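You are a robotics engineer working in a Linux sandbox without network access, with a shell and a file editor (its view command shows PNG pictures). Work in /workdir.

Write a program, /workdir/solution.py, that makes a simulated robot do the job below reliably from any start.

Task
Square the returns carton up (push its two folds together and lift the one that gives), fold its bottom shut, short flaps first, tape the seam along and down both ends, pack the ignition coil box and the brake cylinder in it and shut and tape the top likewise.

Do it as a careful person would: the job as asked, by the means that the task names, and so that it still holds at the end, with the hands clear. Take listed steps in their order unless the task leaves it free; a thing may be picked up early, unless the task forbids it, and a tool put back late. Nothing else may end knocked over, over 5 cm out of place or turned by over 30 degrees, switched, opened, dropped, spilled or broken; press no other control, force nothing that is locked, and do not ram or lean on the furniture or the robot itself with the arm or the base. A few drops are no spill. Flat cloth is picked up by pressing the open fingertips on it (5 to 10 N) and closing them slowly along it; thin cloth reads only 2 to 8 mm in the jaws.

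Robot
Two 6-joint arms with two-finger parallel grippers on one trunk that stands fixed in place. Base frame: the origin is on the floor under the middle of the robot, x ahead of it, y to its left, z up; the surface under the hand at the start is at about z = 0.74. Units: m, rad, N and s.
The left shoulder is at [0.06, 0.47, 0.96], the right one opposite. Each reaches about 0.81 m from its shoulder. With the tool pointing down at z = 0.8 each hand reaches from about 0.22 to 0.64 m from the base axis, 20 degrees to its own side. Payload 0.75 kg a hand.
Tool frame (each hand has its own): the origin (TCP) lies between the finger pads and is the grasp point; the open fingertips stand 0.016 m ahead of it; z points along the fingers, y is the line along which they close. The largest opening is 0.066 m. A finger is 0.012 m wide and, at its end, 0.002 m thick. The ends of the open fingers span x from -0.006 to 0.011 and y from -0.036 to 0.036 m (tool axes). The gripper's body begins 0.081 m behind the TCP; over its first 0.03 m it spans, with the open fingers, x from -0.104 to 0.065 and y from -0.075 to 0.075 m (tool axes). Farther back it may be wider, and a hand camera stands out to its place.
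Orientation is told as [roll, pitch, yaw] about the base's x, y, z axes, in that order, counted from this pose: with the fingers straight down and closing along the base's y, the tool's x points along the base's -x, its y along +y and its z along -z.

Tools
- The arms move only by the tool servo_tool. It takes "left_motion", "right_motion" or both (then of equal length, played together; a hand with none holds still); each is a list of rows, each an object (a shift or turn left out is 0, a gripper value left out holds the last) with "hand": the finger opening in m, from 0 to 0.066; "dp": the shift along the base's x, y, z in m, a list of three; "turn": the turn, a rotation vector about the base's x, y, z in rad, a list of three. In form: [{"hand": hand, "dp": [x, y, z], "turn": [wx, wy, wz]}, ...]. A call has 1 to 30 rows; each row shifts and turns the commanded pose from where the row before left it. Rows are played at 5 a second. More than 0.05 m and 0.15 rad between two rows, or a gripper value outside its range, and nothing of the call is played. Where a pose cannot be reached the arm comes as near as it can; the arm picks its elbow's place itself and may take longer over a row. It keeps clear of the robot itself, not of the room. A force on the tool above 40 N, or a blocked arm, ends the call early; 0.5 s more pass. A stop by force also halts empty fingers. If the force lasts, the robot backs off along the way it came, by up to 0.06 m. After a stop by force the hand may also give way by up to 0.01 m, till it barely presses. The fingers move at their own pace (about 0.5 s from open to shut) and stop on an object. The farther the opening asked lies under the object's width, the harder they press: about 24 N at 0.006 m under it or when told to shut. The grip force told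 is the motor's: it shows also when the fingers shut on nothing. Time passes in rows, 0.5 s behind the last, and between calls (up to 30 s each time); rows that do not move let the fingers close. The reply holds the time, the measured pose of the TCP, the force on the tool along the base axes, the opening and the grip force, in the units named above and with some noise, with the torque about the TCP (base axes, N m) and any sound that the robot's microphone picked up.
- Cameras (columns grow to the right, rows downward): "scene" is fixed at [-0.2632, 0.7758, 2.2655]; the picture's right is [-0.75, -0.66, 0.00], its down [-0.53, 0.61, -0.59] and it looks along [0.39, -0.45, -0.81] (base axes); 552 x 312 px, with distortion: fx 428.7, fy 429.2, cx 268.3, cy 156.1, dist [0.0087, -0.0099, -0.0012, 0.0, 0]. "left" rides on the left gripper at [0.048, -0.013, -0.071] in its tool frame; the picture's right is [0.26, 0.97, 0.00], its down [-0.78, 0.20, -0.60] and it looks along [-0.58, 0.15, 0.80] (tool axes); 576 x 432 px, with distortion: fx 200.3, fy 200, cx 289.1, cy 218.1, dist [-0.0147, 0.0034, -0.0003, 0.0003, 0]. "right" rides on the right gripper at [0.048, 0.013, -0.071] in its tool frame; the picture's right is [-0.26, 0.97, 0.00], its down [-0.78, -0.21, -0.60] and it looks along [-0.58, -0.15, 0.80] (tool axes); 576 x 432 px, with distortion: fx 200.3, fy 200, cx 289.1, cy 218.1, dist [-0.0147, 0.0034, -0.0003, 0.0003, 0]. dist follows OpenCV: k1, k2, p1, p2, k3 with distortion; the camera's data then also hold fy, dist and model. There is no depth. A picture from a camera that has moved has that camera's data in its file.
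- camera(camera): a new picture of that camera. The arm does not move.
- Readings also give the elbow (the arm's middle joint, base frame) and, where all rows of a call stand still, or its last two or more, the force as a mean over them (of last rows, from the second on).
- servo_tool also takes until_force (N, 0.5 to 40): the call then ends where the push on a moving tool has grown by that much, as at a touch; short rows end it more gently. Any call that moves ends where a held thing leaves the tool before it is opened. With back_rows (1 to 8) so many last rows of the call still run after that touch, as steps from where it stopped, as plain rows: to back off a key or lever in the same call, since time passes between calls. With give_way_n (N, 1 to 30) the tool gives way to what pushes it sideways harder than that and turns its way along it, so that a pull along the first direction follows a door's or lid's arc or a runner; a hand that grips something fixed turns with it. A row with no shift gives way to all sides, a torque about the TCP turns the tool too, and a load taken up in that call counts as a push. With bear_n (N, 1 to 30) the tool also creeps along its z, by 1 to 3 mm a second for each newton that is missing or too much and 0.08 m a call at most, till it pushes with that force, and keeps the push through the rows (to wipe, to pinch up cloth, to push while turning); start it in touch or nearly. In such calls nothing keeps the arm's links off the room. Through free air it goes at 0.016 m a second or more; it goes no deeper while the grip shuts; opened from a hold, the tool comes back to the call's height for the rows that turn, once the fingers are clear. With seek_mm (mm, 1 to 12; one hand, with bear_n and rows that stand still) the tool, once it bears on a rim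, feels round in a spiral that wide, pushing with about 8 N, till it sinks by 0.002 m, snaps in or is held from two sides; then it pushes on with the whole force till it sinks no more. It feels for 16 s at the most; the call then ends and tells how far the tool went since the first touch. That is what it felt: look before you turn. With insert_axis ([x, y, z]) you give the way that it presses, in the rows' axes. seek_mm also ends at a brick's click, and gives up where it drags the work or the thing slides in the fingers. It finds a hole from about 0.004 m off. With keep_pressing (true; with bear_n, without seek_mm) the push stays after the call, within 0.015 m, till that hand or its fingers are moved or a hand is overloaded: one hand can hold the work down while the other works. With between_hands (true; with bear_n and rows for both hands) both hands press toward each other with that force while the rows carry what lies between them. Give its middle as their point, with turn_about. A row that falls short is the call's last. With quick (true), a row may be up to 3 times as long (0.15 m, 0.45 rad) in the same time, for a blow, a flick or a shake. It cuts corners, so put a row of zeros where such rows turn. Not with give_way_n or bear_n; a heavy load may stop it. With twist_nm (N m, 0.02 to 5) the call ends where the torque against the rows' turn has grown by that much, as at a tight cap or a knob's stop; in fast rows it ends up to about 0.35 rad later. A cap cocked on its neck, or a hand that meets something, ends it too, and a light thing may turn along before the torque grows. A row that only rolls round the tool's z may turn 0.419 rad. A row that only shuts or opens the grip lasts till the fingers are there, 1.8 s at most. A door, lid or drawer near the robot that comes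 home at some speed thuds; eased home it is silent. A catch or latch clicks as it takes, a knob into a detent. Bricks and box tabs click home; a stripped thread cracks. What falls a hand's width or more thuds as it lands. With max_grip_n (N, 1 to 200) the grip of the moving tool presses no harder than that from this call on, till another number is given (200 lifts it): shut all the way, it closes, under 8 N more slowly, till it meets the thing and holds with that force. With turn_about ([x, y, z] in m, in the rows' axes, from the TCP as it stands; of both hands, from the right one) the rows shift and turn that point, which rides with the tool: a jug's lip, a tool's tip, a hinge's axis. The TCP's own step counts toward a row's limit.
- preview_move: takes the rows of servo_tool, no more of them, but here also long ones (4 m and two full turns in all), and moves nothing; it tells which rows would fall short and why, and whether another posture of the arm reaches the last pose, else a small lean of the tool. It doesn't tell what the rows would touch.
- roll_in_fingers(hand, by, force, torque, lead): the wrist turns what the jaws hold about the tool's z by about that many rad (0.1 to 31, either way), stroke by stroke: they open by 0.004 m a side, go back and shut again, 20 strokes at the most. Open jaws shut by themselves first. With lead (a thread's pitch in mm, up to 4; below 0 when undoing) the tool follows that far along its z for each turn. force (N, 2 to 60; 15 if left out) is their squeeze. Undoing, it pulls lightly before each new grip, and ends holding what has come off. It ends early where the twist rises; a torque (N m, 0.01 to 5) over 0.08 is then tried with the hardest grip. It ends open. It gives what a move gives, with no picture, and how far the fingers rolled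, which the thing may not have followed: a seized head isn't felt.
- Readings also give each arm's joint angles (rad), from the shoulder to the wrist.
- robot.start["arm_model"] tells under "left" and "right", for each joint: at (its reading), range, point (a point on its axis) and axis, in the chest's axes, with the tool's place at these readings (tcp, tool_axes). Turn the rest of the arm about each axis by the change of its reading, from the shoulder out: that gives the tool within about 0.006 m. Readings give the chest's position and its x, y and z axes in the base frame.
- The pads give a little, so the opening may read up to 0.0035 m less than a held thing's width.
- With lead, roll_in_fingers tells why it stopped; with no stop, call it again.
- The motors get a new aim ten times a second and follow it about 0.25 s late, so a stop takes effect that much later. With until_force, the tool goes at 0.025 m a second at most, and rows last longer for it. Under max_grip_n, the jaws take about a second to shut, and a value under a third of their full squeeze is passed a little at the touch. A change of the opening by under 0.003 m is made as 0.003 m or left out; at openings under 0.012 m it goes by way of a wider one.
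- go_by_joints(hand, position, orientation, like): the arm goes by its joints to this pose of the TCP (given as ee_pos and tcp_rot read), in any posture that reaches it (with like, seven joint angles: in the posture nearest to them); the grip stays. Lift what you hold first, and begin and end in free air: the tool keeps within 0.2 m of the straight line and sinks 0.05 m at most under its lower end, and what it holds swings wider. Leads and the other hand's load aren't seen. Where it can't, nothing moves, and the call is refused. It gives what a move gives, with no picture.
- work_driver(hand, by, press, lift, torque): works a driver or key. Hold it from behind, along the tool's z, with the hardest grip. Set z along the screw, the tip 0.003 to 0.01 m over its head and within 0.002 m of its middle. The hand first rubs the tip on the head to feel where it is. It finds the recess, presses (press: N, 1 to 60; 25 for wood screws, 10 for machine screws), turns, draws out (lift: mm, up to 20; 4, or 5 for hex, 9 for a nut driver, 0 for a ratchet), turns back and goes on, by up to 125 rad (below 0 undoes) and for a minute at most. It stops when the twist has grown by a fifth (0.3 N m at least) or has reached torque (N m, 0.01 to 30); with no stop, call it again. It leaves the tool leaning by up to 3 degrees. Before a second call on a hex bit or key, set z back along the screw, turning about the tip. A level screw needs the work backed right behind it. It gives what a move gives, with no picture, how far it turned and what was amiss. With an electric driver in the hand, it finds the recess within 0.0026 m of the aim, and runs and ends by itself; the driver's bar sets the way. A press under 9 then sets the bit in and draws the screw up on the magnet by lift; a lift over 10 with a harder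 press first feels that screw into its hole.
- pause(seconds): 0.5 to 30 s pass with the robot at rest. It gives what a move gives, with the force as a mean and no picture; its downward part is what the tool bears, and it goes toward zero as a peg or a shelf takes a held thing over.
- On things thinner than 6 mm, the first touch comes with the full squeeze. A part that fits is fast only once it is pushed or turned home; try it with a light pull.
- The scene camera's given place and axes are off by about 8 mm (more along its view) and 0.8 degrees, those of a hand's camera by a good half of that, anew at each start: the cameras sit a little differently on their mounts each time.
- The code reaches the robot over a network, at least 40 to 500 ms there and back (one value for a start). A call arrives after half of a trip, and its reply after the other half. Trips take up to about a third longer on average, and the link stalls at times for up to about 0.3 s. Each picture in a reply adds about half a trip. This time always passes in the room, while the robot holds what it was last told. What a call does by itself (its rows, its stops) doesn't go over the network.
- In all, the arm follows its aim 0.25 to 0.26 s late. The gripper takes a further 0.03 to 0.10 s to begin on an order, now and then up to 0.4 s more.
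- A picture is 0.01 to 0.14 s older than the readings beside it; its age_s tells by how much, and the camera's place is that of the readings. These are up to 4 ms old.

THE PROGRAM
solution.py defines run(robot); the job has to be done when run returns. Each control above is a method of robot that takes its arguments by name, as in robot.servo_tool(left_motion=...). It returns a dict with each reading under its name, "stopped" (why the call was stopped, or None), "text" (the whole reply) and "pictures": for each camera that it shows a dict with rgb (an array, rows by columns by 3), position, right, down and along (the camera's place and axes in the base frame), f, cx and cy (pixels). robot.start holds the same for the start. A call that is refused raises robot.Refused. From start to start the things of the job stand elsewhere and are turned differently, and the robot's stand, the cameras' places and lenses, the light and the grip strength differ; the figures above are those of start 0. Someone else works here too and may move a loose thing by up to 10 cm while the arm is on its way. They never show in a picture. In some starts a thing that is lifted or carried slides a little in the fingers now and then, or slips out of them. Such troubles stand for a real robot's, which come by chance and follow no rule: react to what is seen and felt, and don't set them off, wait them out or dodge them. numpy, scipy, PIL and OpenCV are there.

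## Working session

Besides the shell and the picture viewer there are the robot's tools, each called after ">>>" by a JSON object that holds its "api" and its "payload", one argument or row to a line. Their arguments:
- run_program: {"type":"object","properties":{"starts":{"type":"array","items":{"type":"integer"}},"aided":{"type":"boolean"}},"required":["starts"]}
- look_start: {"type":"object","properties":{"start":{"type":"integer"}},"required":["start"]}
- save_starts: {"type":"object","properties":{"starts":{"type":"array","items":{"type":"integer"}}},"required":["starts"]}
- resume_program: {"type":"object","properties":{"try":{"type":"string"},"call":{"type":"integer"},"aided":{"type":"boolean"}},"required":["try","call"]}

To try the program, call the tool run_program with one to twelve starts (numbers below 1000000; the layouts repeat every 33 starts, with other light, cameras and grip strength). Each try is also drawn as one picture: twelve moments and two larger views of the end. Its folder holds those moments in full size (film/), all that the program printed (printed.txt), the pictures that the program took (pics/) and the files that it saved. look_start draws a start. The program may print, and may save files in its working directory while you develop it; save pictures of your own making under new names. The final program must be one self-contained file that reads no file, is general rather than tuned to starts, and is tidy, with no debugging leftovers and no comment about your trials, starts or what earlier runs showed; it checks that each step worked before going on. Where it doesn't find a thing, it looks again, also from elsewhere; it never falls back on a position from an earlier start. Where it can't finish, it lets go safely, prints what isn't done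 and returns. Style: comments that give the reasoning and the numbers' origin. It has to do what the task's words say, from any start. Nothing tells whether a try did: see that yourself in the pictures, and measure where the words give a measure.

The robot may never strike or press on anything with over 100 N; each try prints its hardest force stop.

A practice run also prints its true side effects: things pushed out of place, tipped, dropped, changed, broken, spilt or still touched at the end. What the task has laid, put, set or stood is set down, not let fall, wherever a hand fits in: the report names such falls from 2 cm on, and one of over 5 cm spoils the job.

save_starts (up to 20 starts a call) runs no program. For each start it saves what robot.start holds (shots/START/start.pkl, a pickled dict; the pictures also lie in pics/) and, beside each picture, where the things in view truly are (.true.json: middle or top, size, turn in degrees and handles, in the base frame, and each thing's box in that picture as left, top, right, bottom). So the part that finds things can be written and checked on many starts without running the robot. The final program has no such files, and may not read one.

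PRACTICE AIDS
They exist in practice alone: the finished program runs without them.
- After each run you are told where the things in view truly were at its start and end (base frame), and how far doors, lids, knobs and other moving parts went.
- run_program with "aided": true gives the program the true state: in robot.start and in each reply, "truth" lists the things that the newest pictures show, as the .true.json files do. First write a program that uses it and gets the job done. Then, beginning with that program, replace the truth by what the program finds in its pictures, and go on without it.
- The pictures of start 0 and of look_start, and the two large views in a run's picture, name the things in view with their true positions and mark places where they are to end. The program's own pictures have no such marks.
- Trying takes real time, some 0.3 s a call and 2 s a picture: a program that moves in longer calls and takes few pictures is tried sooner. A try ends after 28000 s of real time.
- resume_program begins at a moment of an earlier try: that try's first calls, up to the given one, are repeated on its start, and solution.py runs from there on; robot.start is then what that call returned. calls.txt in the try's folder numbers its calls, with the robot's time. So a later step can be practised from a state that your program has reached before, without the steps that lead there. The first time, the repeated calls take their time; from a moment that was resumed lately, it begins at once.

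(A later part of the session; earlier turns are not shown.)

>>> {"api": "run_program", "payload": {
  "starts": [42,29,50,51,52,53,56,57,58,60,61,62],
  "aided": true
}}

```text
start 42: the program ran to its end; ended at 2068 s after 764 calls; force stops 0; side effects: none; picture: runs/106_start42/film.png
truly, at the start (base frame, m): ignition coil box middle [0.69, 0.216, 0.767], turned 174.0 degrees; returns carton inside top [0.299, -0.124, 0.828], turned -62.0 degrees; brake cylinder middle [0.517, 0.166, 0.763], turned -156.0 degrees; returns carton left bottom flap middle [0.242, -0.115, 0.749], turned to 0.0 degrees (shut 90.0, open 0.0); returns carton front bottom flap middle [0.255, -0.147, 0.742], turned to 0.0 degrees (shut 90.0, open 0.0); returns carton left wall middle [0.321, -0.072, 0.749], turned to 2.0 degrees (shut 90.0, open 0.0); returns carton back bottom flap middle [0.336, -0.297, 0.752], turned to 0.0 degrees (shut 90.0, open 0.0); returns carton back wall middle [0.418, -0.253, 0.752], turned to 178.0 degrees (shut 90.0, open 0.0); returns carton left top flap middle [0.401, -0.03, 0.749], turned to 0.0 degrees (shut 90.0, open 0.0); returns carton front top flap middle [0.421, -0.059, 0.742], turned to 0.0 degrees (shut 90.0, open 0.0); returns carton back top flap middle [0.501, -0.209, 0.752], turned to 0.0 degrees (shut 90.0, open 0.0)
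truly, at the end (base frame, m): returns carton middle [0.432, -0.175, 0.792], turned -85.0 degrees; returns carton right top flap middle [0.351, -0.262, 0.836], turned to 93.9 degrees (shut 90.0, open 0.0); returns carton right wall middle [0.356, -0.305, 0.792], turned to 88.9 degrees (shut 90.0, open 0.0); returns carton back top flap middle [0.302, -0.189, 0.843], turned to 90.4 degrees (shut 90.0, open 0.0); returns carton front top flap middle [0.389, -0.179, 0.843], turned to 90.3 degrees (shut 90.0, open 0.0); returns carton back wall middle [0.259, -0.192, 0.792], turned to 91.1 degrees (shut 90.0, open 0.0); returns carton left top flap middle [0.34, -0.105, 0.836], turned to 94.0 degrees (shut 90.0, open 0.0)
truly, parts that move: returns carton left bottom flap turns from 90 (shut) to 0 (open) degrees: 0 at the start, 0 to 159.6 on the way, 89.7 at the end; returns carton front bottom flap turns from 90 (shut) to 0 (open) degrees: 0 at the start, 0 to 90.6 on the way, 90 at the end; returns carton left wall turns from 90 (shut) to 0 (open) degrees: 2 at the start, 2 to 135 on the way, 88.9 at the end; returns carton back bottom flap turns from 90 (shut) to 0 (open) degrees: 0 at the start, 0 to 90.5 on the way, 90 at the end; returns carton back wall turns from 90 (shut) to 0 (open) degrees: 178 at the start, 45 to 178 on the way, 91.1 at the end; returns carton left top flap turns from 90 (shut) to 0 (open) degrees: 0 at the start, 0 to 154.2 on the way, 94 at the end; returns carton front top flap turns from 90 (shut) to 0 (open) degrees: 0 at the start, -46.8 to 90.5 on the way, 90.3 at the end; returns carton back top flap turns from 90 (shut) to 0 (open) degrees: 0 at the start, -39.3 to 90.6 on the way, 90.4 at the end

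start 29: the program ran to its end; ended at 1649 s after 728 calls; force stops 0; side effects: none; picture: runs/106_start29/film.png
truly, at the start (base frame, m): ignition coil box middle [0.59, 0.237, 0.767], turned -8.0 degrees; returns carton inside top [0.331, -0.145, 0.828], turned -117.0 degrees; brake cylinder middle [0.37, 0.191, 0.763], turned -121.0 degrees; returns carton left bottom flap middle [0.306, -0.093, 0.749], turned to 0.0 degrees (shut 90.0, open 0.0); returns carton left wall middle [0.387, -0.134, 0.749], turned to 2.0 degrees (shut 90.0, open 0.0); returns carton front bottom flap middle [0.287, -0.123, 0.742], turned to 0.0 degrees (shut 90.0, open 0.0); returns carton back bottom flap middle [0.211, -0.275, 0.752], turned to 0.0 degrees (shut 90.0, open 0.0); returns carton back wall middle [0.295, -0.317, 0.752], turned to 178.0 degrees (shut 90.0, open 0.0); returns carton left top flap middle [0.467, -0.174, 0.749], turned to 0.0 degrees (shut 90.0, open 0.0); returns carton front top flap middle [0.455, -0.207, 0.742], turned to 0.0 degrees (shut 90.0, open 0.0); returns carton back top flap middle [0.379, -0.359, 0.752], turned to 0.0 degrees (shut 90.0, open 0.0)
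truly, at the end (base frame, m): returns carton middle [0.448, -0.178, 0.792], turned -81.0 degrees; returns carton right top flap middle [0.375, -0.27, 0.836], turned to 94.7 degrees (shut 90.0, open 0.0); returns carton right wall middle [0.382, -0.312, 0.792], turned to 90.0 degrees (shut 90.0, open 0.0); returns carton back top flap middle [0.32, -0.199, 0.843], turned to 90.5 degrees (shut 90.0, open 0.0); returns carton front top flap middle [0.406, -0.185, 0.843], turned to 90.4 degrees (shut 90.0, open 0.0); returns carton back wall middle [0.277, -0.206, 0.792], turned to 90.0 degrees (shut 90.0, open 0.0); returns carton left top flap middle [0.35, -0.114, 0.835], turned to 94.9 degrees (shut 90.0, open 0.0)
truly, parts that move: returns carton left bottom flap turns from 90 (shut) to 0 (open) degrees: 0 at the start, 0 to 158.1 on the way, 91.9 at the end; returns carton left wall turns from 90 (shut) to 0 (open) degrees: 2 at the start, 2 to 135 on the way, 90 at the end; returns carton front bottom flap turns from 90 (shut) to 0 (open) degrees: 0 at the start, 0 to 90.7 on the way, 90 at the end; returns carton back bottom flap turns from 90 (shut) to 0 (open) degrees: 0 at the start, -0.2 to 90.7 on the way, 90 at the end; returns carton back wall turns from 90 (shut) to 0 (open) degrees: 178 at the start, 45 to 178 on the way, 90 at the end; returns carton left top flap turns from 90 (shut) to 0 (open) degrees: 0 at the start, 0 to 155.9 on the way, 94.9 at the end; returns carton front top flap turns from 90 (shut) to 0 (open) degrees: 0 at the start, -48.6 to 90.7 on the way, 90.4 at the end; returns carton back top flap turns from 90 (shut) to 0 (open) degrees: 0 at the start, -34 to 90.7 on the way, 90.5 at the end

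start 50: the program ran to its end; ended at 1763 s after 774 calls; force stops 0; side effects: none; picture: runs/106_start50/film.png
truly, at the start (base frame, m): ignition coil box middle [0.666, 0.223, 0.767], turned 169.0 degrees; returns carton inside top [0.299, -0.062, 0.828], turned -63.0 degrees; brake cylinder middle [0.429, 0.225, 0.763], turned 109.0 degrees; returns carton left bottom flap middle [0.243, -0.052, 0.749], turned to 0.0 degrees (shut 90.0, open 0.0); returns carton front bottom flap middle [0.255, -0.085, 0.742], turned to 0.0 degrees (shut 90.0, open 0.0); returns carton left wall middle [0.322, -0.01, 0.749], turned to 2.0 degrees (shut 90.0, open 0.0); returns carton back bottom flap middle [0.333, -0.236, 0.752], turned to 0.0 degrees (shut 90.0, open 0.0); returns carton back wall middle [0.417, -0.193, 0.752], turned to 178.0 degrees (shut 90.0, open 0.0); returns carton left top flap middle [0.402, 0.031, 0.749], turned to 0.0 degrees (shut 90.0, open 0.0); returns carton front top flap middle [0.422, 0.001, 0.742], turned to 0.0 degrees (shut 90.0, open 0.0); returns carton back top flap middle [0.5, -0.15, 0.752], turned to 0.0 degrees (shut 90.0, open 0.0)
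truly, at the end (base frame, m): returns carton middle [0.46, -0.168, 0.792], turned -81.0 degrees; returns carton right top flap middle [0.387, -0.259, 0.836], turned to 94.3 degrees (shut 90.0, open 0.0); returns carton right wall middle [0.393, -0.302, 0.792], turned to 90.2 degrees (shut 90.0, open 0.0); returns carton back top flap middle [0.331, -0.188, 0.843], turned to 90.5 degrees (shut 90.0, open 0.0); returns carton front top flap middle [0.417, -0.175, 0.843], turned to 90.4 degrees (shut 90.0, open 0.0); returns carton back wall middle [0.288, -0.195, 0.792], turned to 89.8 degrees (shut 90.0, open 0.0); returns carton left top flap middle [0.362, -0.104, 0.835], turned to 95.1 degrees (shut 90.0, open 0.0)
truly, parts that move: returns carton left bottom flap turns from 90 (shut) to 0 (open) degrees: 0 at the start, 0 to 158.3 on the way, 89.7 at the end; returns carton front bottom flap turns from 90 (shut) to 0 (open) degrees: 0 at the start, 0 to 90.6 on the way, 90 at the end; returns carton left wall turns from 90 (shut) to 0 (open) degrees: 2 at the start, 2 to 135 on the way, 90.2 at the end; returns carton back bottom flap turns from 90 (shut) to 0 (open) degrees: 0 at the start, 0 to 90.6 on the way, 90 at the end; returns carton back wall turns from 90 (shut) to 0 (open) degrees: 178 at the start, 45 to 178 on the way, 89.8 at the end; returns carton left top flap turns from 90 (shut) to 0 (open) degrees: 0 at the start, 0 to 155.5 on the way, 95.1 at the end; returns carton front top flap turns from 90 (shut) to 0 (open) degrees: 0 at the start, -44.3 to 90.6 on the way, 90.4 at the end; returns carton back top flap turns from 90 (shut) to 0 (open) degrees: 0 at the start, -40.1 to 90.6 on the way, 90.5 at the end

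start 51: the program ran to its end; ended at 1648 s after 728 calls; force stops 0; side effects: none; picture: runs/106_start51/film.png
truly, at the start (base frame, m): returns carton middle [0.467, -0.059, 0.742], turned -97.0 degrees; ignition coil box middle [0.587, 0.282, 0.767], turned 99.0 degrees; returns carton inside top [0.423, -0.054, 0.828], turned -97.0 degrees; brake cylinder middle [0.418, 0.357, 0.763], turned -19.0 degrees; returns carton front bottom flap middle [0.374, -0.048, 0.742], turned to 0.0 degrees (shut 90.0, open 0.0); returns carton left bottom flap middle [0.381, -0.014, 0.749], turned to 0.0 degrees (shut 90.0, open 0.0); returns carton left wall middle [0.471, -0.024, 0.749], turned to 2.0 degrees (shut 90.0, open 0.0); returns carton back bottom flap middle [0.354, -0.217, 0.752], turned to 0.0 degrees (shut 90.0, open 0.0); returns carton back wall middle [0.447, -0.228, 0.752], turned to 178.0 degrees (shut 90.0, open 0.0); returns carton left top flap middle [0.56, -0.035, 0.749], turned to 0.0 degrees (shut 90.0, open 0.0); returns carton front top flap middle [0.56, -0.07, 0.742], turned to 0.0 degrees (shut 90.0, open 0.0); returns carton back top flap middle [0.541, -0.239, 0.752], turned to 0.0 degrees (shut 90.0, open 0.0); carton leaflet middle [0.734, -0.072, 0.873], turned -93.0 degrees
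truly, at the end (base frame, m): returns carton middle [0.448, -0.172, 0.792], turned -85.0 degrees; returns carton right top flap middle [0.367, -0.26, 0.835], turned to 95.7 degrees (shut 90.0, open 0.0); returns carton right wall middle [0.371, -0.302, 0.792], turned to 88.5 degrees (shut 90.0, open 0.0); returns carton back top flap middle [0.318, -0.186, 0.843], turned to 90.5 degrees (shut 90.0, open 0.0); returns carton front top flap middle [0.405, -0.175, 0.843], turned to 90.3 degrees (shut 90.0, open 0.0); returns carton back wall middle [0.275, -0.19, 0.792], turned to 91.5 degrees (shut 90.0, open 0.0); returns carton left top flap middle [0.356, -0.102, 0.836], turned to 93.6 degrees (shut 90.0, open 0.0)
truly, parts that move: returns carton front bottom flap turns from 90 (shut) to 0 (open) degrees: 0 at the start, 0 to 90.6 on the way, 90 at the end; returns carton left bottom flap turns from 90 (shut) to 0 (open) degrees: 0 at the start, 0 to 159.6 on the way, 89.7 at the end; returns carton left wall turns from 90 (shut) to 0 (open) degrees: 2 at the start, 2 to 135 on the way, 88.5 at the end; returns carton back bottom flap turns from 90 (shut) to 0 (open) degrees: 0 at the start, 0 to 90.6 on the way, 90 at the end; returns carton back wall turns from 90 (shut) to 0 (open) degrees: 178 at the start, 45 to 178 on the way, 91.5 at the end; returns carton left top flap turns from 90 (shut) to 0 (open) degrees: 0 at the start, 0 to 153.9 on the way, 93.6 at the end; returns carton front top flap turns from 90 (shut) to 0 (open) degrees: 0 at the start, -45 to 90.4 on the way, 90.3 at the end; returns carton back top flap turns from 90 (shut) to 0 (open) degrees: 0 at the start, -37.2 to 90.5 on the way, 90.5 at the end

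start 52: the program ran to its end; ended at 1724 s after 784 calls; force stops 0; side effects: none; picture: runs/106_start52/film.png
truly, at the start (base frame, m): returns carton middle [0.302, -0.115, 0.742], turned -90.0 degrees; ignition coil box middle [0.446, 0.272, 0.767], turned 111.0 degrees; returns carton inside top [0.257, -0.115, 0.828], turned -90.0 degrees; brake cylinder middle [0.289, 0.209, 0.763], turned -92.0 degrees; returns carton left wall middle [0.302, -0.08, 0.749], turned to 2.0 degrees (shut 90.0, open 0.0); returns carton left bottom flap middle [0.212, -0.08, 0.749], turned to 0.0 degrees (shut 90.0, open 0.0); returns carton front bottom flap middle [0.208, -0.115, 0.742], turned to 0.0 degrees (shut 90.0, open 0.0); returns carton left top flap middle [0.392, -0.08, 0.749], turned to 0.0 degrees (shut 90.0, open 0.0); returns carton front top flap middle [0.396, -0.115, 0.742], turned to 0.0 degrees (shut 90.0, open 0.0); returns carton back wall middle [0.302, -0.285, 0.752], turned to 178.0 degrees (shut 90.0, open 0.0); returns carton back bottom flap middle [0.208, -0.285, 0.752], turned to 0.0 degrees (shut 90.0, open 0.0); returns carton back top flap middle [0.396, -0.285, 0.752], turned to 0.0 degrees (shut 90.0, open 0.0)
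truly, at the end (base frame, m): returns carton middle [0.446, -0.174, 0.792], turned -86.0 degrees; returns carton right top flap middle [0.364, -0.262, 0.835], turned to 95.9 degrees (shut 90.0, open 0.0); returns carton right wall middle [0.368, -0.305, 0.792], turned to 88.1 degrees (shut 90.0, open 0.0); returns carton back top flap middle [0.316, -0.189, 0.843], turned to 90.4 degrees (shut 90.0, open 0.0); returns carton front top flap middle [0.403, -0.177, 0.843], turned to 90.3 degrees (shut 90.0, open 0.0); returns carton back wall middle [0.273, -0.192, 0.792], turned to 91.9 degrees (shut 90.0, open 0.0); returns carton left top flap middle [0.355, -0.104, 0.837], turned to 93.0 degrees (shut 90.0, open 0.0); carton leaflet middle [0.632, -0.2, 0.873], turned -90.0 degrees; red tape gun middle [0.529, -0.658, 0.769], turned 0.0 degrees
truly, parts that move: returns carton left wall turns from 90 (shut) to 0 (open) degrees: 2 at the start, 2 to 135 on the way, 88.1 at the end; returns carton left bottom flap turns from 90 (shut) to 0 (open) degrees: 0 at the start, 0 to 159.5 on the way, 89.7 at the end; returns carton front bottom flap turns from 90 (shut) to 0 (open) degrees: 0 at the start, 0 to 90.6 on the way, 90 at the end; returns carton left top flap turns from 90 (shut) to 0 (open) degrees: 0 at the start, 0 to 153.5 on the way, 93 at the end; returns carton front top flap turns from 90 (shut) to 0 (open) degrees: 0 at the start, -47.5 to 90.4 on the way, 90.3 at the end; returns carton back wall turns from 90 (shut) to 0 (open) degrees: 178 at the start, 45 to 178 on the way, 91.9 at the end; returns carton back bottom flap turns from 90 (shut) to 0 (open) degrees: 0 at the start, 0 to 90.6 on the way, 90 at the end; returns carton back top flap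 turns from 90 (shut) to 0 (open) degrees: 0 at the start, -40.1 to 90.5 on the way, 90.4 at the end

start 53: the program ran to its end; ended at 1718 s after 765 calls; force stops 0; side effects: none; picture: runs/106_start53/film.png
truly, at the start (base frame, m): returns carton middle [0.359, -0.067, 0.742], turned -90.0 degrees; ignition coil box middle [0.491, 0.191, 0.767], turned 36.0 degrees; returns carton inside top [0.315, -0.067, 0.828], turned -90.0 degrees; brake cylinder middle [0.324, 0.199, 0.763], turned 8.0 degrees; returns carton back wall middle [0.359, -0.237, 0.752], turned to 178.0 degrees (shut 90.0, open 0.0); returns carton back bottom flap middle [0.265, -0.236, 0.752], turned to 0.0 degrees (shut 90.0, open 0.0); returns carton left wall middle [0.359, -0.032, 0.749], turned to 2.0 degrees (shut 90.0, open 0.0); returns carton front bottom flap middle [0.265, -0.066, 0.742], turned to 0.0 degrees (shut 90.0, open 0.0); returns carton left bottom flap middle [0.269, -0.031, 0.749], turned to 0.0 degrees (shut 90.0, open 0.0); returns carton back top flap middle [0.452, -0.237, 0.752], turned to 0.0 degrees (shut 90.0, open 0.0); returns carton front top flap middle [0.453, -0.067, 0.742], turned to 0.0 degrees (shut 90.0, open 0.0); returns carton left top flap middle [0.449, -0.032, 0.749], turned to 0.0 degrees (shut 90.0, open 0.0); carton leaflet middle [0.694, -0.216, 0.873], turned -105.0 degrees
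truly, at the end (base frame, m): returns carton middle [0.466, -0.156, 0.792], turned -81.0 degrees; returns carton right top flap middle [0.393, -0.248, 0.834], turned to 96.7 degrees (shut 90.0, open 0.0); returns carton right wall middle [0.399, -0.29, 0.792], turned to 89.9 degrees (shut 90.0, open 0.0); returns carton back top flap middle [0.337, -0.176, 0.843], turned to 90.7 degrees (shut 90.0, open 0.0); returns carton front top flap middle [0.424, -0.163, 0.843], turned to 90.5 degrees (shut 90.0, open 0.0); returns carton back wall middle [0.295, -0.183, 0.792], turned to 90.1 degrees (shut 90.0, open 0.0); red tape gun middle [0.436, -0.63, 0.769], turned -9.0 degrees; returns carton left top flap middle [0.368, -0.091, 0.833], turned to 97.8 degrees (shut 90.0, open 0.0)
truly, parts that move: returns carton back wall turns from 90 (shut) to 0 (open) degrees: 178 at the start, 45 to 178 on the way, 90.1 at the end; returns carton back bottom flap turns from 90 (shut) to 0 (open) degrees: 0 at the start, 0 to 90.6 on the way, 90 at the end; returns carton left wall turns from 90 (shut) to 0 (open) degrees: 2 at the start, 2 to 135 on the way, 89.9 at the end; returns carton front bottom flap turns from 90 (shut) to 0 (open) degrees: 0 at the start, 0 to 90.7 on the way, 90 at the end; returns carton left bottom flap turns from 90 (shut) to 0 (open) degrees: 0 at the start, 0 to 157.2 on the way, 89.7 at the end; returns carton back top flap turns from 90 (shut) to 0 (open) degrees: 0 at the start, -40.7 to 91 on the way, 90.7 at the end; returns carton front top flap turns from 90 (shut) to 0 (open) degrees: 0 at the start, -47.2 to 91 on the way, 90.5 at the end; returns carton left top flap turns from 90 (shut) to 0 (open) degrees: 0 at the start, 0 to 161.3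 on the way, 97.8 at the end

start 56: the program ran to its end; ended at 1707 s after 754 calls; force stops 0; side effects: none; picture: runs/106_start56/film.png
truly, at the start (base frame, m): ignition coil box middle [0.729, 0.248, 0.767], turned 86.0 degrees; returns carton inside top [0.383, -0.11, 0.828], turned -108.0 degrees; brake cylinder middle [0.355, 0.277, 0.763], turned 159.0 degrees; returns carton front bottom flap middle [0.336, -0.094, 0.742], turned to 0.0 degrees (shut 90.0, open 0.0); returns carton left bottom flap middle [0.351, -0.062, 0.749], turned to 0.0 degrees (shut 90.0, open 0.0); returns carton back bottom flap middle [0.284, -0.256, 0.752], turned to 0.0 degrees (shut 90.0, open 0.0); returns carton left wall middle [0.437, -0.09, 0.749], turned to 2.0 degrees (shut 90.0, open 0.0); returns carton right bottom flap middle [0.277, -0.29, 0.745], turned to -0.0 degrees (shut 90.0, open 0.0); returns carton back wall middle [0.373, -0.285, 0.752], turned to 178.0 degrees (shut 90.0, open 0.0); returns carton right wall middle [0.362, -0.319, 0.745], turned to 2.0 degrees (shut 90.0, open 0.0); returns carton left top flap middle [0.522, -0.118, 0.749], turned to 0.0 degrees (shut 90.0, open 0.0); returns carton front top flap middle [0.515, -0.153, 0.742], turned to 0.0 degrees (shut 90.0, open 0.0); returns carton back top flap middle [0.462, -0.314, 0.752], turned to 0.0 degrees (shut 90.0, open 0.0)
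truly, at the end (base frame, m): returns carton middle [0.478, -0.137, 0.792], turned -78.0 degrees; returns carton right top flap middle [0.41, -0.232, 0.835], turned to 94.9 degrees (shut 90.0, open 0.0); returns carton right wall middle [0.419, -0.274, 0.792], turned to 89.9 degrees (shut 90.0, open 0.0); returns carton back top flap middle [0.35, -0.165, 0.843], turned to 90.6 degrees (shut 90.0, open 0.0); returns carton front top flap middle [0.435, -0.146, 0.843], turned to 90.4 degrees (shut 90.0, open 0.0); returns carton back wall middle [0.308, -0.174, 0.792], turned to 90.1 degrees (shut 90.0, open 0.0); red tape gun middle [0.484, -0.568, 0.769], turned -2.0 degrees; returns carton left top flap middle [0.376, -0.078, 0.835], turned to 94.9 degrees (shut 90.0, open 0.0)
truly, parts that move: returns carton front bottom flap turns from 90 (shut) to 0 (open) degrees: 0 at the start, 0 to 90.7 on the way, 90 at the end; returns carton left bottom flap turns from 90 (shut) to 0 (open) degrees: 0 at the start, 0 to 158.5 on the way, 91.1 at the end; returns carton back bottom flap turns from 90 (shut) to 0 (open) degrees: 0 at the start, 0 to 90.7 on the way, 90 at the end; returns carton left wall turns from 90 (shut) to 0 (open) degrees: 2 at the start, 2 to 135 on the way, 89.9 at the end; returns carton right bottom flap turns from 90 (shut) to 0 (open) degrees: -0 at the start, -0 to 159.7 on the way, 89.7 at the end; returns carton back wall turns from 90 (shut) to 0 (open) degrees: 178 at the start, 45 to 178 on the way, 90.1 at the end; returns carton right wall turns from 90 (shut) to 0 (open) degrees: 2 at the start, 2 to 135 on the way, 89.9 at the end; returns carton left top flap turns from 90 (shut) to 0 (open) degrees: 0 at the start, 0 to 155.2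 on the way, 94.9 at the end

start 57: the program ran to its end; ended at 1288 s after 579 calls; force stops 0; side effects: returns cylinder on the floor; returns cylinder was dropped, not set down; picture: runs/106_start57/film.png
truly, at the start (base frame, m): returns carton middle [0.343, 0.031, 0.742], turned -94.0 degrees; ignition coil box middle [0.335, 0.405, 0.767], turned -166.0 degrees; returns carton inside top [0.298, 0.034, 0.828], turned -94.0 degrees; brake cylinder middle [0.309, 0.289, 0.763], turned 114.0 degrees; returns carton left wall middle [0.345, 0.066, 0.749], turned to 2.0 degrees (shut 90.0, open 0.0); returns carton left top flap middle [0.435, 0.06, 0.749], turned to 0.0 degrees (shut 90.0, open 0.0); returns carton front top flap middle [0.436, 0.025, 0.742], turned to 0.0 degrees (shut 90.0, open 0.0); returns carton left bottom flap middle [0.255, 0.072, 0.749], turned to 0.0 degrees (shut 90.0, open 0.0); returns carton front bottom flap middle [0.249, 0.037, 0.742], turned to 0.0 degrees (shut 90.0, open 0.0); returns carton back wall middle [0.331, -0.139, 0.752], turned to 178.0 degrees (shut 90.0, open 0.0); returns carton back top flap middle [0.425, -0.145, 0.752], turned to 0.0 degrees (shut 90.0, open 0.0); returns carton back bottom flap middle [0.238, -0.132, 0.752], turned to 0.0 degrees (shut 90.0, open 0.0); carton leaflet middle [0.659, 0.013, 0.873], turned -101.0 degrees
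truly, at the end (base frame, m): returns carton middle [0.422, -0.003, 0.792], turned -91.0 degrees; ignition coil box middle [0.335, 0.405, 0.767], turned -166.0 degrees; returns carton inside top [0.335, -0.002, 0.748], turned -91.0 degrees; brake cylinder middle [0.906, 1.231, 0.015], turned 33.0 degrees; returns carton right top flap middle [0.333, -0.123, 0.882], turned to -0.0 degrees (shut 90.0, open 0.0); returns carton left top flap middle [0.338, 0.121, 0.882], turned to 0.0 degrees (shut 90.0, open 0.0); returns carton right wall middle [0.333, -0.123, 0.792], turned to 90.3 degrees (shut 90.0, open 0.0); returns carton left wall middle [0.338, 0.121, 0.792], turned to 90.3 degrees (shut 90.0, open 0.0)
truly, parts that move: returns carton left wall turns from 90 (shut) to 0 (open) degrees: 2 at the start, 2 to 135 on the way, 90.3 at the end; returns carton left top flap turns from 90 (shut) to 0 (open) degrees: 0 at the start, 0 to 0 on the way, 0 at the end; returns carton front top flap turns from 90 (shut) to 0 (open) degrees: 0 at the start, -46.9 to 1.8 on the way, -25.6 at the end; returns carton left bottom flap turns from 90 (shut) to 0 (open) degrees: 0 at the start, 0 to 157.3 on the way, 92.7 at the end; returns carton front bottom flap turns from 90 (shut) to 0 (open) degrees: 0 at the start, 0 to 90.6 on the way, 90.4 at the end; returns carton back wall turns from 90 (shut) to 0 (open) degrees: 178 at the start, 45 to 178 on the way, 89.7 at the end; returns carton back top flap turns from 90 (shut) to 0 (open) degrees: 0 at the start, -38.9 to 2.4 on the way, -20.6 at the end; returns carton back bottom flap turns from 90 (shut) to 0 (open) degrees: 0 at the start, 0 to 90.7 on the way, 90.4 at the end
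Stopped, since the brake cylinder is out of reach. Not done: packing the brake cylinder, packing the ignition coil box, shutting and taping the top, putting the tape gun back

start 58: the program ran to its end; ended at 1847 s after 756 calls; force stops 0; side effects: none; picture: runs/106_start58/film.png
truly, at the start (base frame, m): ignition coil box middle [0.547, 0.209, 0.767], turned -125.0 degrees; returns carton inside top [0.35, -0.109, 0.828], turned -99.0 degrees; brake cylinder middle [0.448, 0.141, 0.763], turned -77.0 degrees; returns carton left bottom flap middle [0.31, -0.067, 0.749], turned to 0.0 degrees (shut 90.0, open 0.0); returns carton front bottom flap middle [0.301, -0.101, 0.742], turned to 0.0 degrees (shut 90.0, open 0.0); returns carton left wall middle [0.399, -0.081, 0.749], turned to 2.0 degrees (shut 90.0, open 0.0); returns carton back bottom flap middle [0.275, -0.269, 0.752], turned to 0.0 degrees (shut 90.0, open 0.0); returns carton back wall middle [0.368, -0.284, 0.752], turned to 178.0 degrees (shut 90.0, open 0.0); returns carton left top flap middle [0.488, -0.095, 0.749], turned to 0.0 degrees (shut 90.0, open 0.0); returns carton front top flap middle [0.487, -0.13, 0.742], turned to 0.0 degrees (shut 90.0, open 0.0); returns carton back top flap middle [0.461, -0.298, 0.752], turned to 0.0 degrees (shut 90.0, open 0.0); carton leaflet middle [0.671, -0.309, 0.873], turned -101.0 degrees
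truly, at the end (base frame, m): returns carton middle [0.45, -0.167, 0.792], turned -84.0 degrees; returns carton right top flap middle [0.373, -0.254, 0.835], turned to 95.3 degrees (shut 90.0, open 0.0); returns carton right wall middle [0.377, -0.297, 0.792], turned to 90.5 degrees (shut 90.0, open 0.0); returns carton back top flap middle [0.32, -0.18, 0.843], turned to 90.6 degrees (shut 90.0, open 0.0); returns carton front top flap middle [0.407, -0.172, 0.843], turned to 90.4 degrees (shut 90.0, open 0.0); returns carton back wall middle [0.277, -0.184, 0.792], turned to 89.5 degrees (shut 90.0, open 0.0); returns carton left top flap middle [0.355, -0.097, 0.834], turned to 97.0 degrees (shut 90.0, open 0.0); carton leaflet middle [0.671, -0.309, 0.873], turned -101.0 degrees
truly, parts that move: returns carton left bottom flap turns from 90 (shut) to 0 (open) degrees: 0 at the start, 0 to 158.2 on the way, 92.1 at the end; returns carton front bottom flap turns from 90 (shut) to 0 (open) degrees: 0 at the start, 0 to 90.7 on the way, 90 at the end; returns carton left wall turns from 90 (shut) to 0 (open) degrees: 2 at the start, 2 to 135 on the way, 90.5 at the end; returns carton back bottom flap turns from 90 (shut) to 0 (open) degrees: 0 at the start, -0.3 to 90.6 on the way, 90 at the end; returns carton back wall turns from 90 (shut) to 0 (open) degrees: 178 at the start, 45 to 178 on the way, 89.5 at the end; returns carton left top flap turns from 90 (shut) to 0 (open) degrees: 0 at the start, 0 to 158.2 on the way, 97 at the end; returns carton front top flap turns from 90 (shut) to 0 (open) degrees: 0 at the start, -48.1 to 90.5 on the way, 90.4 at the end; returns carton back top flap turns from 90 (shut) to 0 (open) degrees: 0 at the start, -39.8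 to 90.6 on the way, 90.6 at the end

start 60: the program ran to its end; ended at 1797 s after 735 calls; force stops 0; side effects: none; picture: runs/106_start60/film.png
truly, at the start (base frame, m): ignition coil box middle [0.716, 0.269, 0.767], turned 83.0 degrees; returns carton inside top [0.259, -0.095, 0.828], turned -86.0 degrees; brake cylinder middle [0.582, 0.183, 0.763], turned 79.0 degrees; returns carton left wall middle [0.301, -0.057, 0.749], turned to 2.0 degrees (shut 90.0, open 0.0); returns carton left top flap middle [0.39, -0.05, 0.749], turned to 0.0 degrees (shut 90.0, open 0.0); returns carton front top flap middle [0.397, -0.085, 0.742], turned to 0.0 degrees (shut 90.0, open 0.0); returns carton back wall middle [0.315, -0.261, 0.752], turned to 178.0 degrees (shut 90.0, open 0.0); returns carton left bottom flap middle [0.211, -0.063, 0.749], turned to 0.0 degrees (shut 90.0, open 0.0); returns carton front bottom flap middle [0.209, -0.098, 0.742], turned to 0.0 degrees (shut 90.0, open 0.0); returns carton back top flap middle [0.409, -0.254, 0.752], turned to 0.0 degrees (shut 90.0, open 0.0); returns carton back bottom flap middle [0.222, -0.268, 0.752], turned to 0.0 degrees (shut 90.0, open 0.0); carton leaflet middle [0.622, -0.1, 0.873], turned -85.0 degrees
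truly, at the end (base frame, m): returns carton middle [0.462, -0.147, 0.792], turned -77.0 degrees; returns carton right top flap middle [0.395, -0.241, 0.836], turned to 93.9 degrees (shut 90.0, open 0.0); returns carton right wall middle [0.404, -0.283, 0.792], turned to 91.3 degrees (shut 90.0, open 0.0); returns carton back top flap middle [0.334, -0.172, 0.843], turned to 90.5 degrees (shut 90.0, open 0.0); returns carton front top flap middle [0.42, -0.157, 0.843], turned to 90.4 degrees (shut 90.0, open 0.0); returns carton back wall middle [0.292, -0.182, 0.792], turned to 88.7 degrees (shut 90.0, open 0.0); red tape gun middle [0.512, -0.587, 0.769], turned -1.0 degrees; returns carton left top flap middle [0.358, -0.088, 0.834], turned to 96.4 degrees (shut 90.0, open 0.0)
truly, parts that move: returns carton left wall turns from 90 (shut) to 0 (open) degrees: 2 at the start, 2 to 135 on the way, 91.3 at the end; returns carton left top flap turns from 90 (shut) to 0 (open) degrees: 0 at the start, 0 to 158.8 on the way, 96.4 at the end; returns carton front top flap turns from 90 (shut) to 0 (open) degrees: 0 at the start, -46.7 to 90.6 on the way, 90.4 at the end; returns carton back wall turns from 90 (shut) to 0 (open) degrees: 178 at the start, 45 to 178 on the way, 88.7 at the end; returns carton left bottom flap turns from 90 (shut) to 0 (open) degrees: 0 at the start, 0 to 159.4 on the way, 91.5 at the end; returns carton front bottom flap turns from 90 (shut) to 0 (open) degrees: 0 at the start, 0 to 90.5 on the way, 90 at the end; returns carton back top flap turns from 90 (shut) to 0 (open) degrees: 0 at the start, -39.5 to 90.5 on the way, 90.5 at the end; returns carton back bottom flap turns from 90 (shut) to 0 (open) degrees: 0 at the start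, -0.2 to 90.5 on the way, 90 at the end

start 61: the program ran to its end; ended at 1209 s after 533 calls; force stops 0; side effects: none; picture: runs/106_start61/film.png
truly, at the start (base frame, m): ignition coil box middle [0.616, 0.212, 0.767], turned 148.0 degrees; returns carton inside top [0.443, -0.192, 0.828], turned -91.0 degrees; brake cylinder middle [0.382, 0.217, 0.763], turned 104.0 degrees; returns carton left bottom flap middle [0.399, -0.156, 0.749], turned to 0.0 degrees (shut 90.0, open 0.0); returns carton front bottom flap middle [0.394, -0.191, 0.742], turned to 0.0 degrees (shut 90.0, open 0.0); returns carton left wall middle [0.489, -0.158, 0.749], turned to 2.0 degrees (shut 90.0, open 0.0); returns carton back bottom flap middle [0.39, -0.361, 0.752], turned to 0.0 degrees (shut 90.0, open 0.0); returns carton back wall middle [0.483, -0.363, 0.752], turned to 178.0 degrees (shut 90.0, open 0.0); returns carton left top flap middle [0.578, -0.161, 0.749], turned to 0.0 degrees (shut 90.0, open 0.0); returns carton front top flap middle [0.581, -0.196, 0.742], turned to 0.0 degrees (shut 90.0, open 0.0)
truly, at the end (base frame, m): returns carton middle [0.443, -0.001, 0.792], turned -94.0 degrees; ignition coil box middle [0.617, 0.211, 0.767], turned 148.0 degrees; brake cylinder middle [0.544, 0.239, 0.763], turned 67.0 degrees; returns carton left top flap middle [0.364, 0.123, 0.882], turned to 0.1 degrees (shut 90.0, open 0.0); returns carton right top flap middle [0.348, -0.12, 0.882], turned to 0.0 degrees (shut 90.0, open 0.0); returns carton left wall middle [0.364, 0.124, 0.792], turned to 88.0 degrees (shut 90.0, open 0.0); returns carton right wall middle [0.348, -0.12, 0.792], turned to 88.0 degrees (shut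 90.0, open 0.0)
truly, parts that move: returns carton left bottom flap turns from 90 (shut) to 0 (open) degrees: 0 at the start, 0 to 159.8 on the way, 93 at the end; returns carton front bottom flap turns from 90 (shut) to 0 (open) degrees: 0 at the start, 0 to 90.5 on the way, 90.3 at the end; returns carton left wall turns from 90 (shut) to 0 (open) degrees: 2 at the start, 2 to 135 on the way, 88 at the end; returns carton back bottom flap turns from 90 (shut) to 0 (open) degrees: 0 at the start, -0.2 to 90.5 on the way, 90.3 at the end; returns carton back wall turns from 90 (shut) to 0 (open) degrees: 178 at the start, 45 to 178 on the way, 92 at the end; returns carton left top flap turns from 90 (shut) to 0 (open) degrees: 0 at the start, 0 to 0.1 on the way, 0.1 at the end; returns carton front top flap turns from 90 (shut) to 0 (open) degrees: 0 at the start, -45.9 to 2.5 on the way, -25 at the end; returns carton back top flap turns from 90 (shut) to 0 (open) degrees: 0 at the start, -39.5 to 5 on the way, -21 at the end
Stopped, since the brake cylinder is out of reach. Not done: packing the brake cylinder, packing the ignition coil box, shutting and taping the top, putting the tape gun back

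start 62: the program ran to its end; ended at 1700 s after 758 calls; force stops 0; side effects: none; picture: runs/106_start62/film.png
truly, at the start (base frame, m): returns carton middle [0.371, -0.165, 0.742], turned -117.0 degrees; ignition coil box middle [0.59, 0.237, 0.767], turned -8.0 degrees; returns carton inside top [0.331, -0.145, 0.828], turned -117.0 degrees; brake cylinder middle [0.37, 0.191, 0.763], turned -121.0 degrees; returns carton left wall middle [0.387, -0.134, 0.749], turned to 2.0 degrees (shut 90.0, open 0.0); returns carton back wall middle [0.295, -0.317, 0.752], turned to 178.0 degrees (shut 90.0, open 0.0); returns carton front top flap middle [0.455, -0.207, 0.742], turned to 0.0 degrees (shut 90.0, open 0.0); returns carton left top flap middle [0.467, -0.174, 0.749], turned to 0.0 degrees (shut 90.0, open 0.0); returns carton front bottom flap middle [0.287, -0.123, 0.742], turned to 0.0 degrees (shut 90.0, open 0.0); returns carton left bottom flap middle [0.306, -0.093, 0.749], turned to 0.0 degrees (shut 90.0, open 0.0); returns carton back top flap middle [0.379, -0.359, 0.752], turned to 0.0 degrees (shut 90.0, open 0.0); returns carton back bottom flap middle [0.211, -0.275, 0.752], turned to 0.0 degrees (shut 90.0, open 0.0); returns carton right wall middle [0.279, -0.348, 0.745], turned to 2.0 degrees (shut 90.0, open 0.0); returns carton right top flap middle [0.359, -0.389, 0.745], turned to -0.0 degrees (shut 90.0, open 0.0); carton leaflet middle [0.71, -0.106, 0.873], turned -87.0 degrees
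truly, at the end (base frame, m): returns carton middle [0.465, -0.166, 0.792], turned -83.0 degrees; returns carton right top flap middle [0.388, -0.258, 0.836], turned to 93.9 degrees (shut 90.0, open 0.0); returns carton right wall middle [0.394, -0.3, 0.792], turned to 87.9 degrees (shut 90.0, open 0.0); returns carton back top flap middle [0.337, -0.188, 0.843], turned to 90.4 degrees (shut 90.0, open 0.0); returns carton front top flap middle [0.422, -0.171, 0.843], turned to 90.2 degrees (shut 90.0, open 0.0); returns carton back wall middle [0.294, -0.193, 0.792], turned to 92.1 degrees (shut 90.0, open 0.0); returns carton left top flap middle [0.371, -0.101, 0.836], turned to 94.4 degrees (shut 90.0, open 0.0)
truly, parts that move: returns carton left wall turns from 90 (shut) to 0 (open) degrees: 2 at the start, 2 to 135 on the way, 87.9 at the end; returns carton back wall turns from 90 (shut) to 0 (open) degrees: 178 at the start, 45 to 178 on the way, 92.1 at the end; returns carton front top flap turns from 90 (shut) to 0 (open) degrees: 0 at the start, -43.3 to 90.4 on the way, 90.2 at the end; returns carton left top flap turns from 90 (shut) to 0 (open) degrees: 0 at the start, 0 to 155.3 on the way, 94.4 at the end; returns carton front bottom flap turns from 90 (shut) to 0 (open) degrees: 0 at the start, -0.1 to 90.5 on the way, 90 at the end; returns carton left bottom flap turns from 90 (shut) to 0 (open) degrees: 0 at the start, 0 to 157.4 on the way, 89.7 at the end; returns carton back top flap turns from 90 (shut) to 0 (open) degrees: 0 at the start, -36.6 to 90.4 on the way, 90.4 at the end; returns carton back bottom flap turns from 90 (shut) to 0 (open) degrees: 0 at the start, -0.2 to 90.6 on the way, 90 at the end
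```

```bash
cd /workdir; cp -r src old/src_106; cd dev; grep -E 'TROUBLE|NOTE' ../runs/106_start*/log.txt | sed 's#../runs/106_##; s#/log.txt:##' | cut -c1-200; for s in 57 61; do sed -n '/^===== 8/,$p' ../runs/106_start$s/loud.txt | grep -v -E 'look>|park>|see_carton|  model' | cut -c1-170 | head -34; done
```

```text
start52!! TROUBLE pack the brake cylinder has been moved
start57  NOTE #475 ['heard: thud, thud', 'stopped in row 4 (left hand): the held thing left the tool'] w 0,0
start57!! TROUBLE pack a move was cut short (stopped in row 4 (left hand): the held thing left the tool; the commanded pose is now the measured one)
start57!! TROUBLE pack the brake cylinder is not found
start57!! TROUBLE pack the brake cylinder is out of reach
start57!! TROUBLE pack the brake cylinder is out of reach
start57!! TROUBLE pack the brake cylinder is out of reach
start61!! TROUBLE clear_table the brake cylinder has been moved
start61  NOTE #101 ['stopped in row 7 (left hand): the held thing left the tool'] w 0,0
start61!! TROUBLE clear_table a move was cut short (stopped in row 7 (left hand): the held thing left the tool; the commanded pose is now the measured one)
start61!! TROUBLE pack the brake cylinder is out of reach
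start61!! TROUBLE pack the brake cylinder is out of reach
start61!! TROUBLE pack the brake cylinder is out of reach
===== 8 packing the brake cylinder
- pack #447 t1036
  see_packed brake cylinder [ 0.2686 -0.1258  8.8889] 0.0
  find brake cylinder [ 0.5661  0.4445 -2.648 ] 0 0.76
  plan brake cylinder [ 0.5661  0.4445 -2.648 ] [ 0.3268 -0.0426 -0.7905] 0.0069 [ 0.   -0.17 -0.98] [1.22 1.22 1.33]
#463 take_part>travel L(566,456,863) e0,1,1 F-10,-1,1 w50 l(338,121,792) W90.3 b: t:l0
#464 move_part>take_part L(566,451,814) e0,0,1 F1,-1,3 w50 i(335,405,767)y-166 b(566,442,763)y177
  still there brake cylinder 0.8 1752
#466 move_part>take_part L(565,450,806) e-1,0,1 F1,0,2 w50 i(335,405,767)y-166 b(566,442,763)y177
#467 move_part>take_part L(566,449,797) e-1,-1,0 F1,1,2 w50 i(335,405,767)y-166 b(566,442,763)y177
#468 move_part>take_part L(566,448,789) e0,0,-1 F-1,0,3 w50 i(335,405,767)y-166 b(566,442,763)y177
#469 move_part>take_part L(567,448,783) e1,0,1 F0,0,2 w50 i(335,405,767)y-166 b(566,442,763)y177
#470 move_part>take_part L(567,447,773) e0,0,0 F2,0,4 w50 i(335,405,767)y-166 b(566,442,763)y177
#471 move_part>take_part L(566,447,772) e-1,0,-2 F1,0,5 w31 i(335,405,767)y-166 b(566,442,763)y177
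#472 move_part>take_part L(566,447,772) e-1,0,-2 F1,1,3 w31 i(335,405,767)y-166 b(566,442,763)y177
#473 pack>move_part L(566,447,772) e-1,0,-2 F1,0,5 w31 i(335,405,767)y-166 b(566,442,763)y177
#474 pack>move_part L(568,456,863) e1,0,0 F2,0,-8 w31 i(335,405,767)y-166 b(567,450,853)y177
  NOTE #475 ['heard: thud, thud', 'stopped in row 4 (left hand): the held thing left the tool'] w 0,0
#475 set_down>travel L(567,467,987) e0,0,0 F4,0,1 w0 i(335,405,767)y-166 b(915,1213,31)y47
!! TROUBLE pack a move was cut short (stopped in row 4 (left hand): the held thing left the tool; the commanded pose is now the measured one)
#476 retreat>retreat L(567,467,992) e0,0,6 F3,0,-3 w0 i(335,405,767)y-166 b(906,1231,16)y33
#477 retreat>retreat R(352,-422,1090) e0,0,0 F0,0,-2 w0 b: t:l0
#477 retreat>retreat L(567,467,992) e0,0,6 F2,0,-4 w0 b: t:l0
#477 retreat>retreat L(567,467,992) e0,0,6 F2,0,-4 w0 b: t:l0
#478 retreat>retreat L(567,473,1036) e0,-1,10 F-10,-1,-4 w0 b: t:l0
#479 retreat>retreat R(352,-421,1224) e0,1,4 F-5,-2,-6 w0 b: t:l0
- pack #481 t1096
  see_packed brake cylinder [ 0.2703 -0.1347 13.3333] 0.0
  find brake cylinder [ 0.676   0.2597 65.6854] 0 0.0
  find brake cylinder [ 0.676   0.2597 65.6854] 0 0.0
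  find brake cylinder [ 0.6725  0.218  13.7747] 0 0.1
  find brake cylinder [  0.6876   0.2181 -13.588 ] 0 0.13
!! TROUBLE pack the brake cylinder is not found
#508 retreat>retreat L(479,208,1110) e0,0,-1 F-6,5,-3 w0 l(338,121,792) W90.3 b:l93,r92,f90,b90 t:l0,f-26,b-21
===== 8 packing the brake cylinder
- pack #473 t1096
  see_packed brake cylinder [ 0.4702 -0.1466  2.7778] 0.0
  find brake cylinder [   0.5445    0.2397 -114.8108] 0 0.86
  plan brake cylinder [   0.5445    0.2397 -114.8108] None
  plan brake cylinder [   0.5445    0.2397 -114.8108] None
!! TROUBLE pack the brake cylinder is out of reach
#488 retreat>retreat L(496,227,945) e0,0,0 F-4,4,0 w0 c(356,2,792) y-3.8 W88 b:l93,r93,f90,b90 t:l0,r0,f-25,b-21
#489 retreat>retreat R(402,-59,1020) e0,0,0 F-6,-6,-3 w0 c(356,2,792) y-3.8 W88 b:l93,r93,f90,b90 t:l0,r0,f-25,b-21
#490 retreat>retreat L(483,224,1072) e-1,1,-1 F1,0,-4 w0 c(356,2,792) y-3.8 W88 b:l93,r93,f90,b90 t:l0,r0,f-25,b-21
#490 retreat>retreat R(402,-59,1021) e0,0,1 F-6,-4,-3 w0 c(356,2,792) y-3.8 W88 b:l93,r93,f90,b90 t:l0,r0,f-25,b-21
#490 retreat>retreat R(402,-59,1021) e0,0,1 F-6,-4,-3 w0 c(356,2,792) y-3.8 W88 b:l93,r93,f90,b90 t:l0,r0,f-25,b-21
#491 retreat>retreat R(404,-70,1059) e-1,-2,0 F-10,-9,-5 w0 c(356,2,792) y-3.8 W88 b:l93,r93,f90,b90 t:l0,r0,f-25,b-21
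- pack #493 t1134
  see_packed brake cylinder [ 0.4702 -0.1466 13.8889] 0.0
  find brake cylinder [   0.5446    0.2401 -113.5154] 0 0.86
  plan brake cylinder [   0.5446    0.2401 -113.5154] None
  plan brake cylinder [   0.5446    0.2401 -113.5154] None
!! TROUBLE pack the brake cylinder is out of reach
#508 retreat>retreat L(492,224,948) e0,0,1 F-5,4,-1 w0 c(356,2,792) y-3.8 W88 b:l93,r93,f90,b90 t:l0,r0,f-25,b-21
#509 retreat>retreat R(402,-64,1020) e1,-1,2 F4,5,0 w0 c(356,2,792) y-3.8 W88 b:l93,r93,f90,b90 t:l0,r0,f-25,b-21
#510 retreat>retreat L(482,223,1074) e1,1,-1 F0,-1,-4 w0 c(356,2,792) y-3.8 W88 b:l93,r93,f90,b90 t:l0,r0,f-25,b-21
#510 retreat>retreat R(403,-65,1021) e2,-2,3 F5,4,0 w0 c(356,2,792) y-3.8 W88 b:l93,r93,f90,b90 t:l0,r0,f-25,b-21
#510 retreat>retreat R(403,-65,1021) e2,-2,3 F5,4,0 w0 c(356,2,792) y-3.8 W88 b:l93,r93,f90,b90 t:l0,r0,f-25,b-21
#511 retreat>retreat R(405,-69,1057) e1,2,0 F-10,-9,-6 w0 c(356,2,792) y-3.8 W88 b:l93,r93,f90,b90 t:l0,r0,f-25,b-21
- pack #513 t1172
  see_packed brake cylinder [ 0.4702 -0.1466 13.8889] 0.0
  find brake cylinder [   0.5447    0.24   -114.035 ] 0 0.86
  plan brake cylinder [   0.5447    0.24   -114.035 ] None
  plan brake cylinder [   0.5447    0.24   -114.035 ] None
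!! TROUBLE pack the brake cylinder is out of reach
#528 retreat>retreat L(493,228,948) e0,0,2 F-2,3,-2 w0 c(356,2,792) y-3.8 W88 b:l93,r93,f90,b90 t:l0,r0,f-25,b-21
#529 retreat>retreat R(402,-58,1019) e1,0,0 F-8,-9,-3 w0 c(356,2,792) y-3.8 W88 b:l93,r93,f90,b90 t:l0,r0,f-25,b-21
#530 retreat>retreat L(481,224,1078) e0,-1,5 F-2,0,-4 w0 c(356,2,792) y-3.8 W88 b:l93,r93,f90,b90 t:l0,r0,f-25,b-21
```

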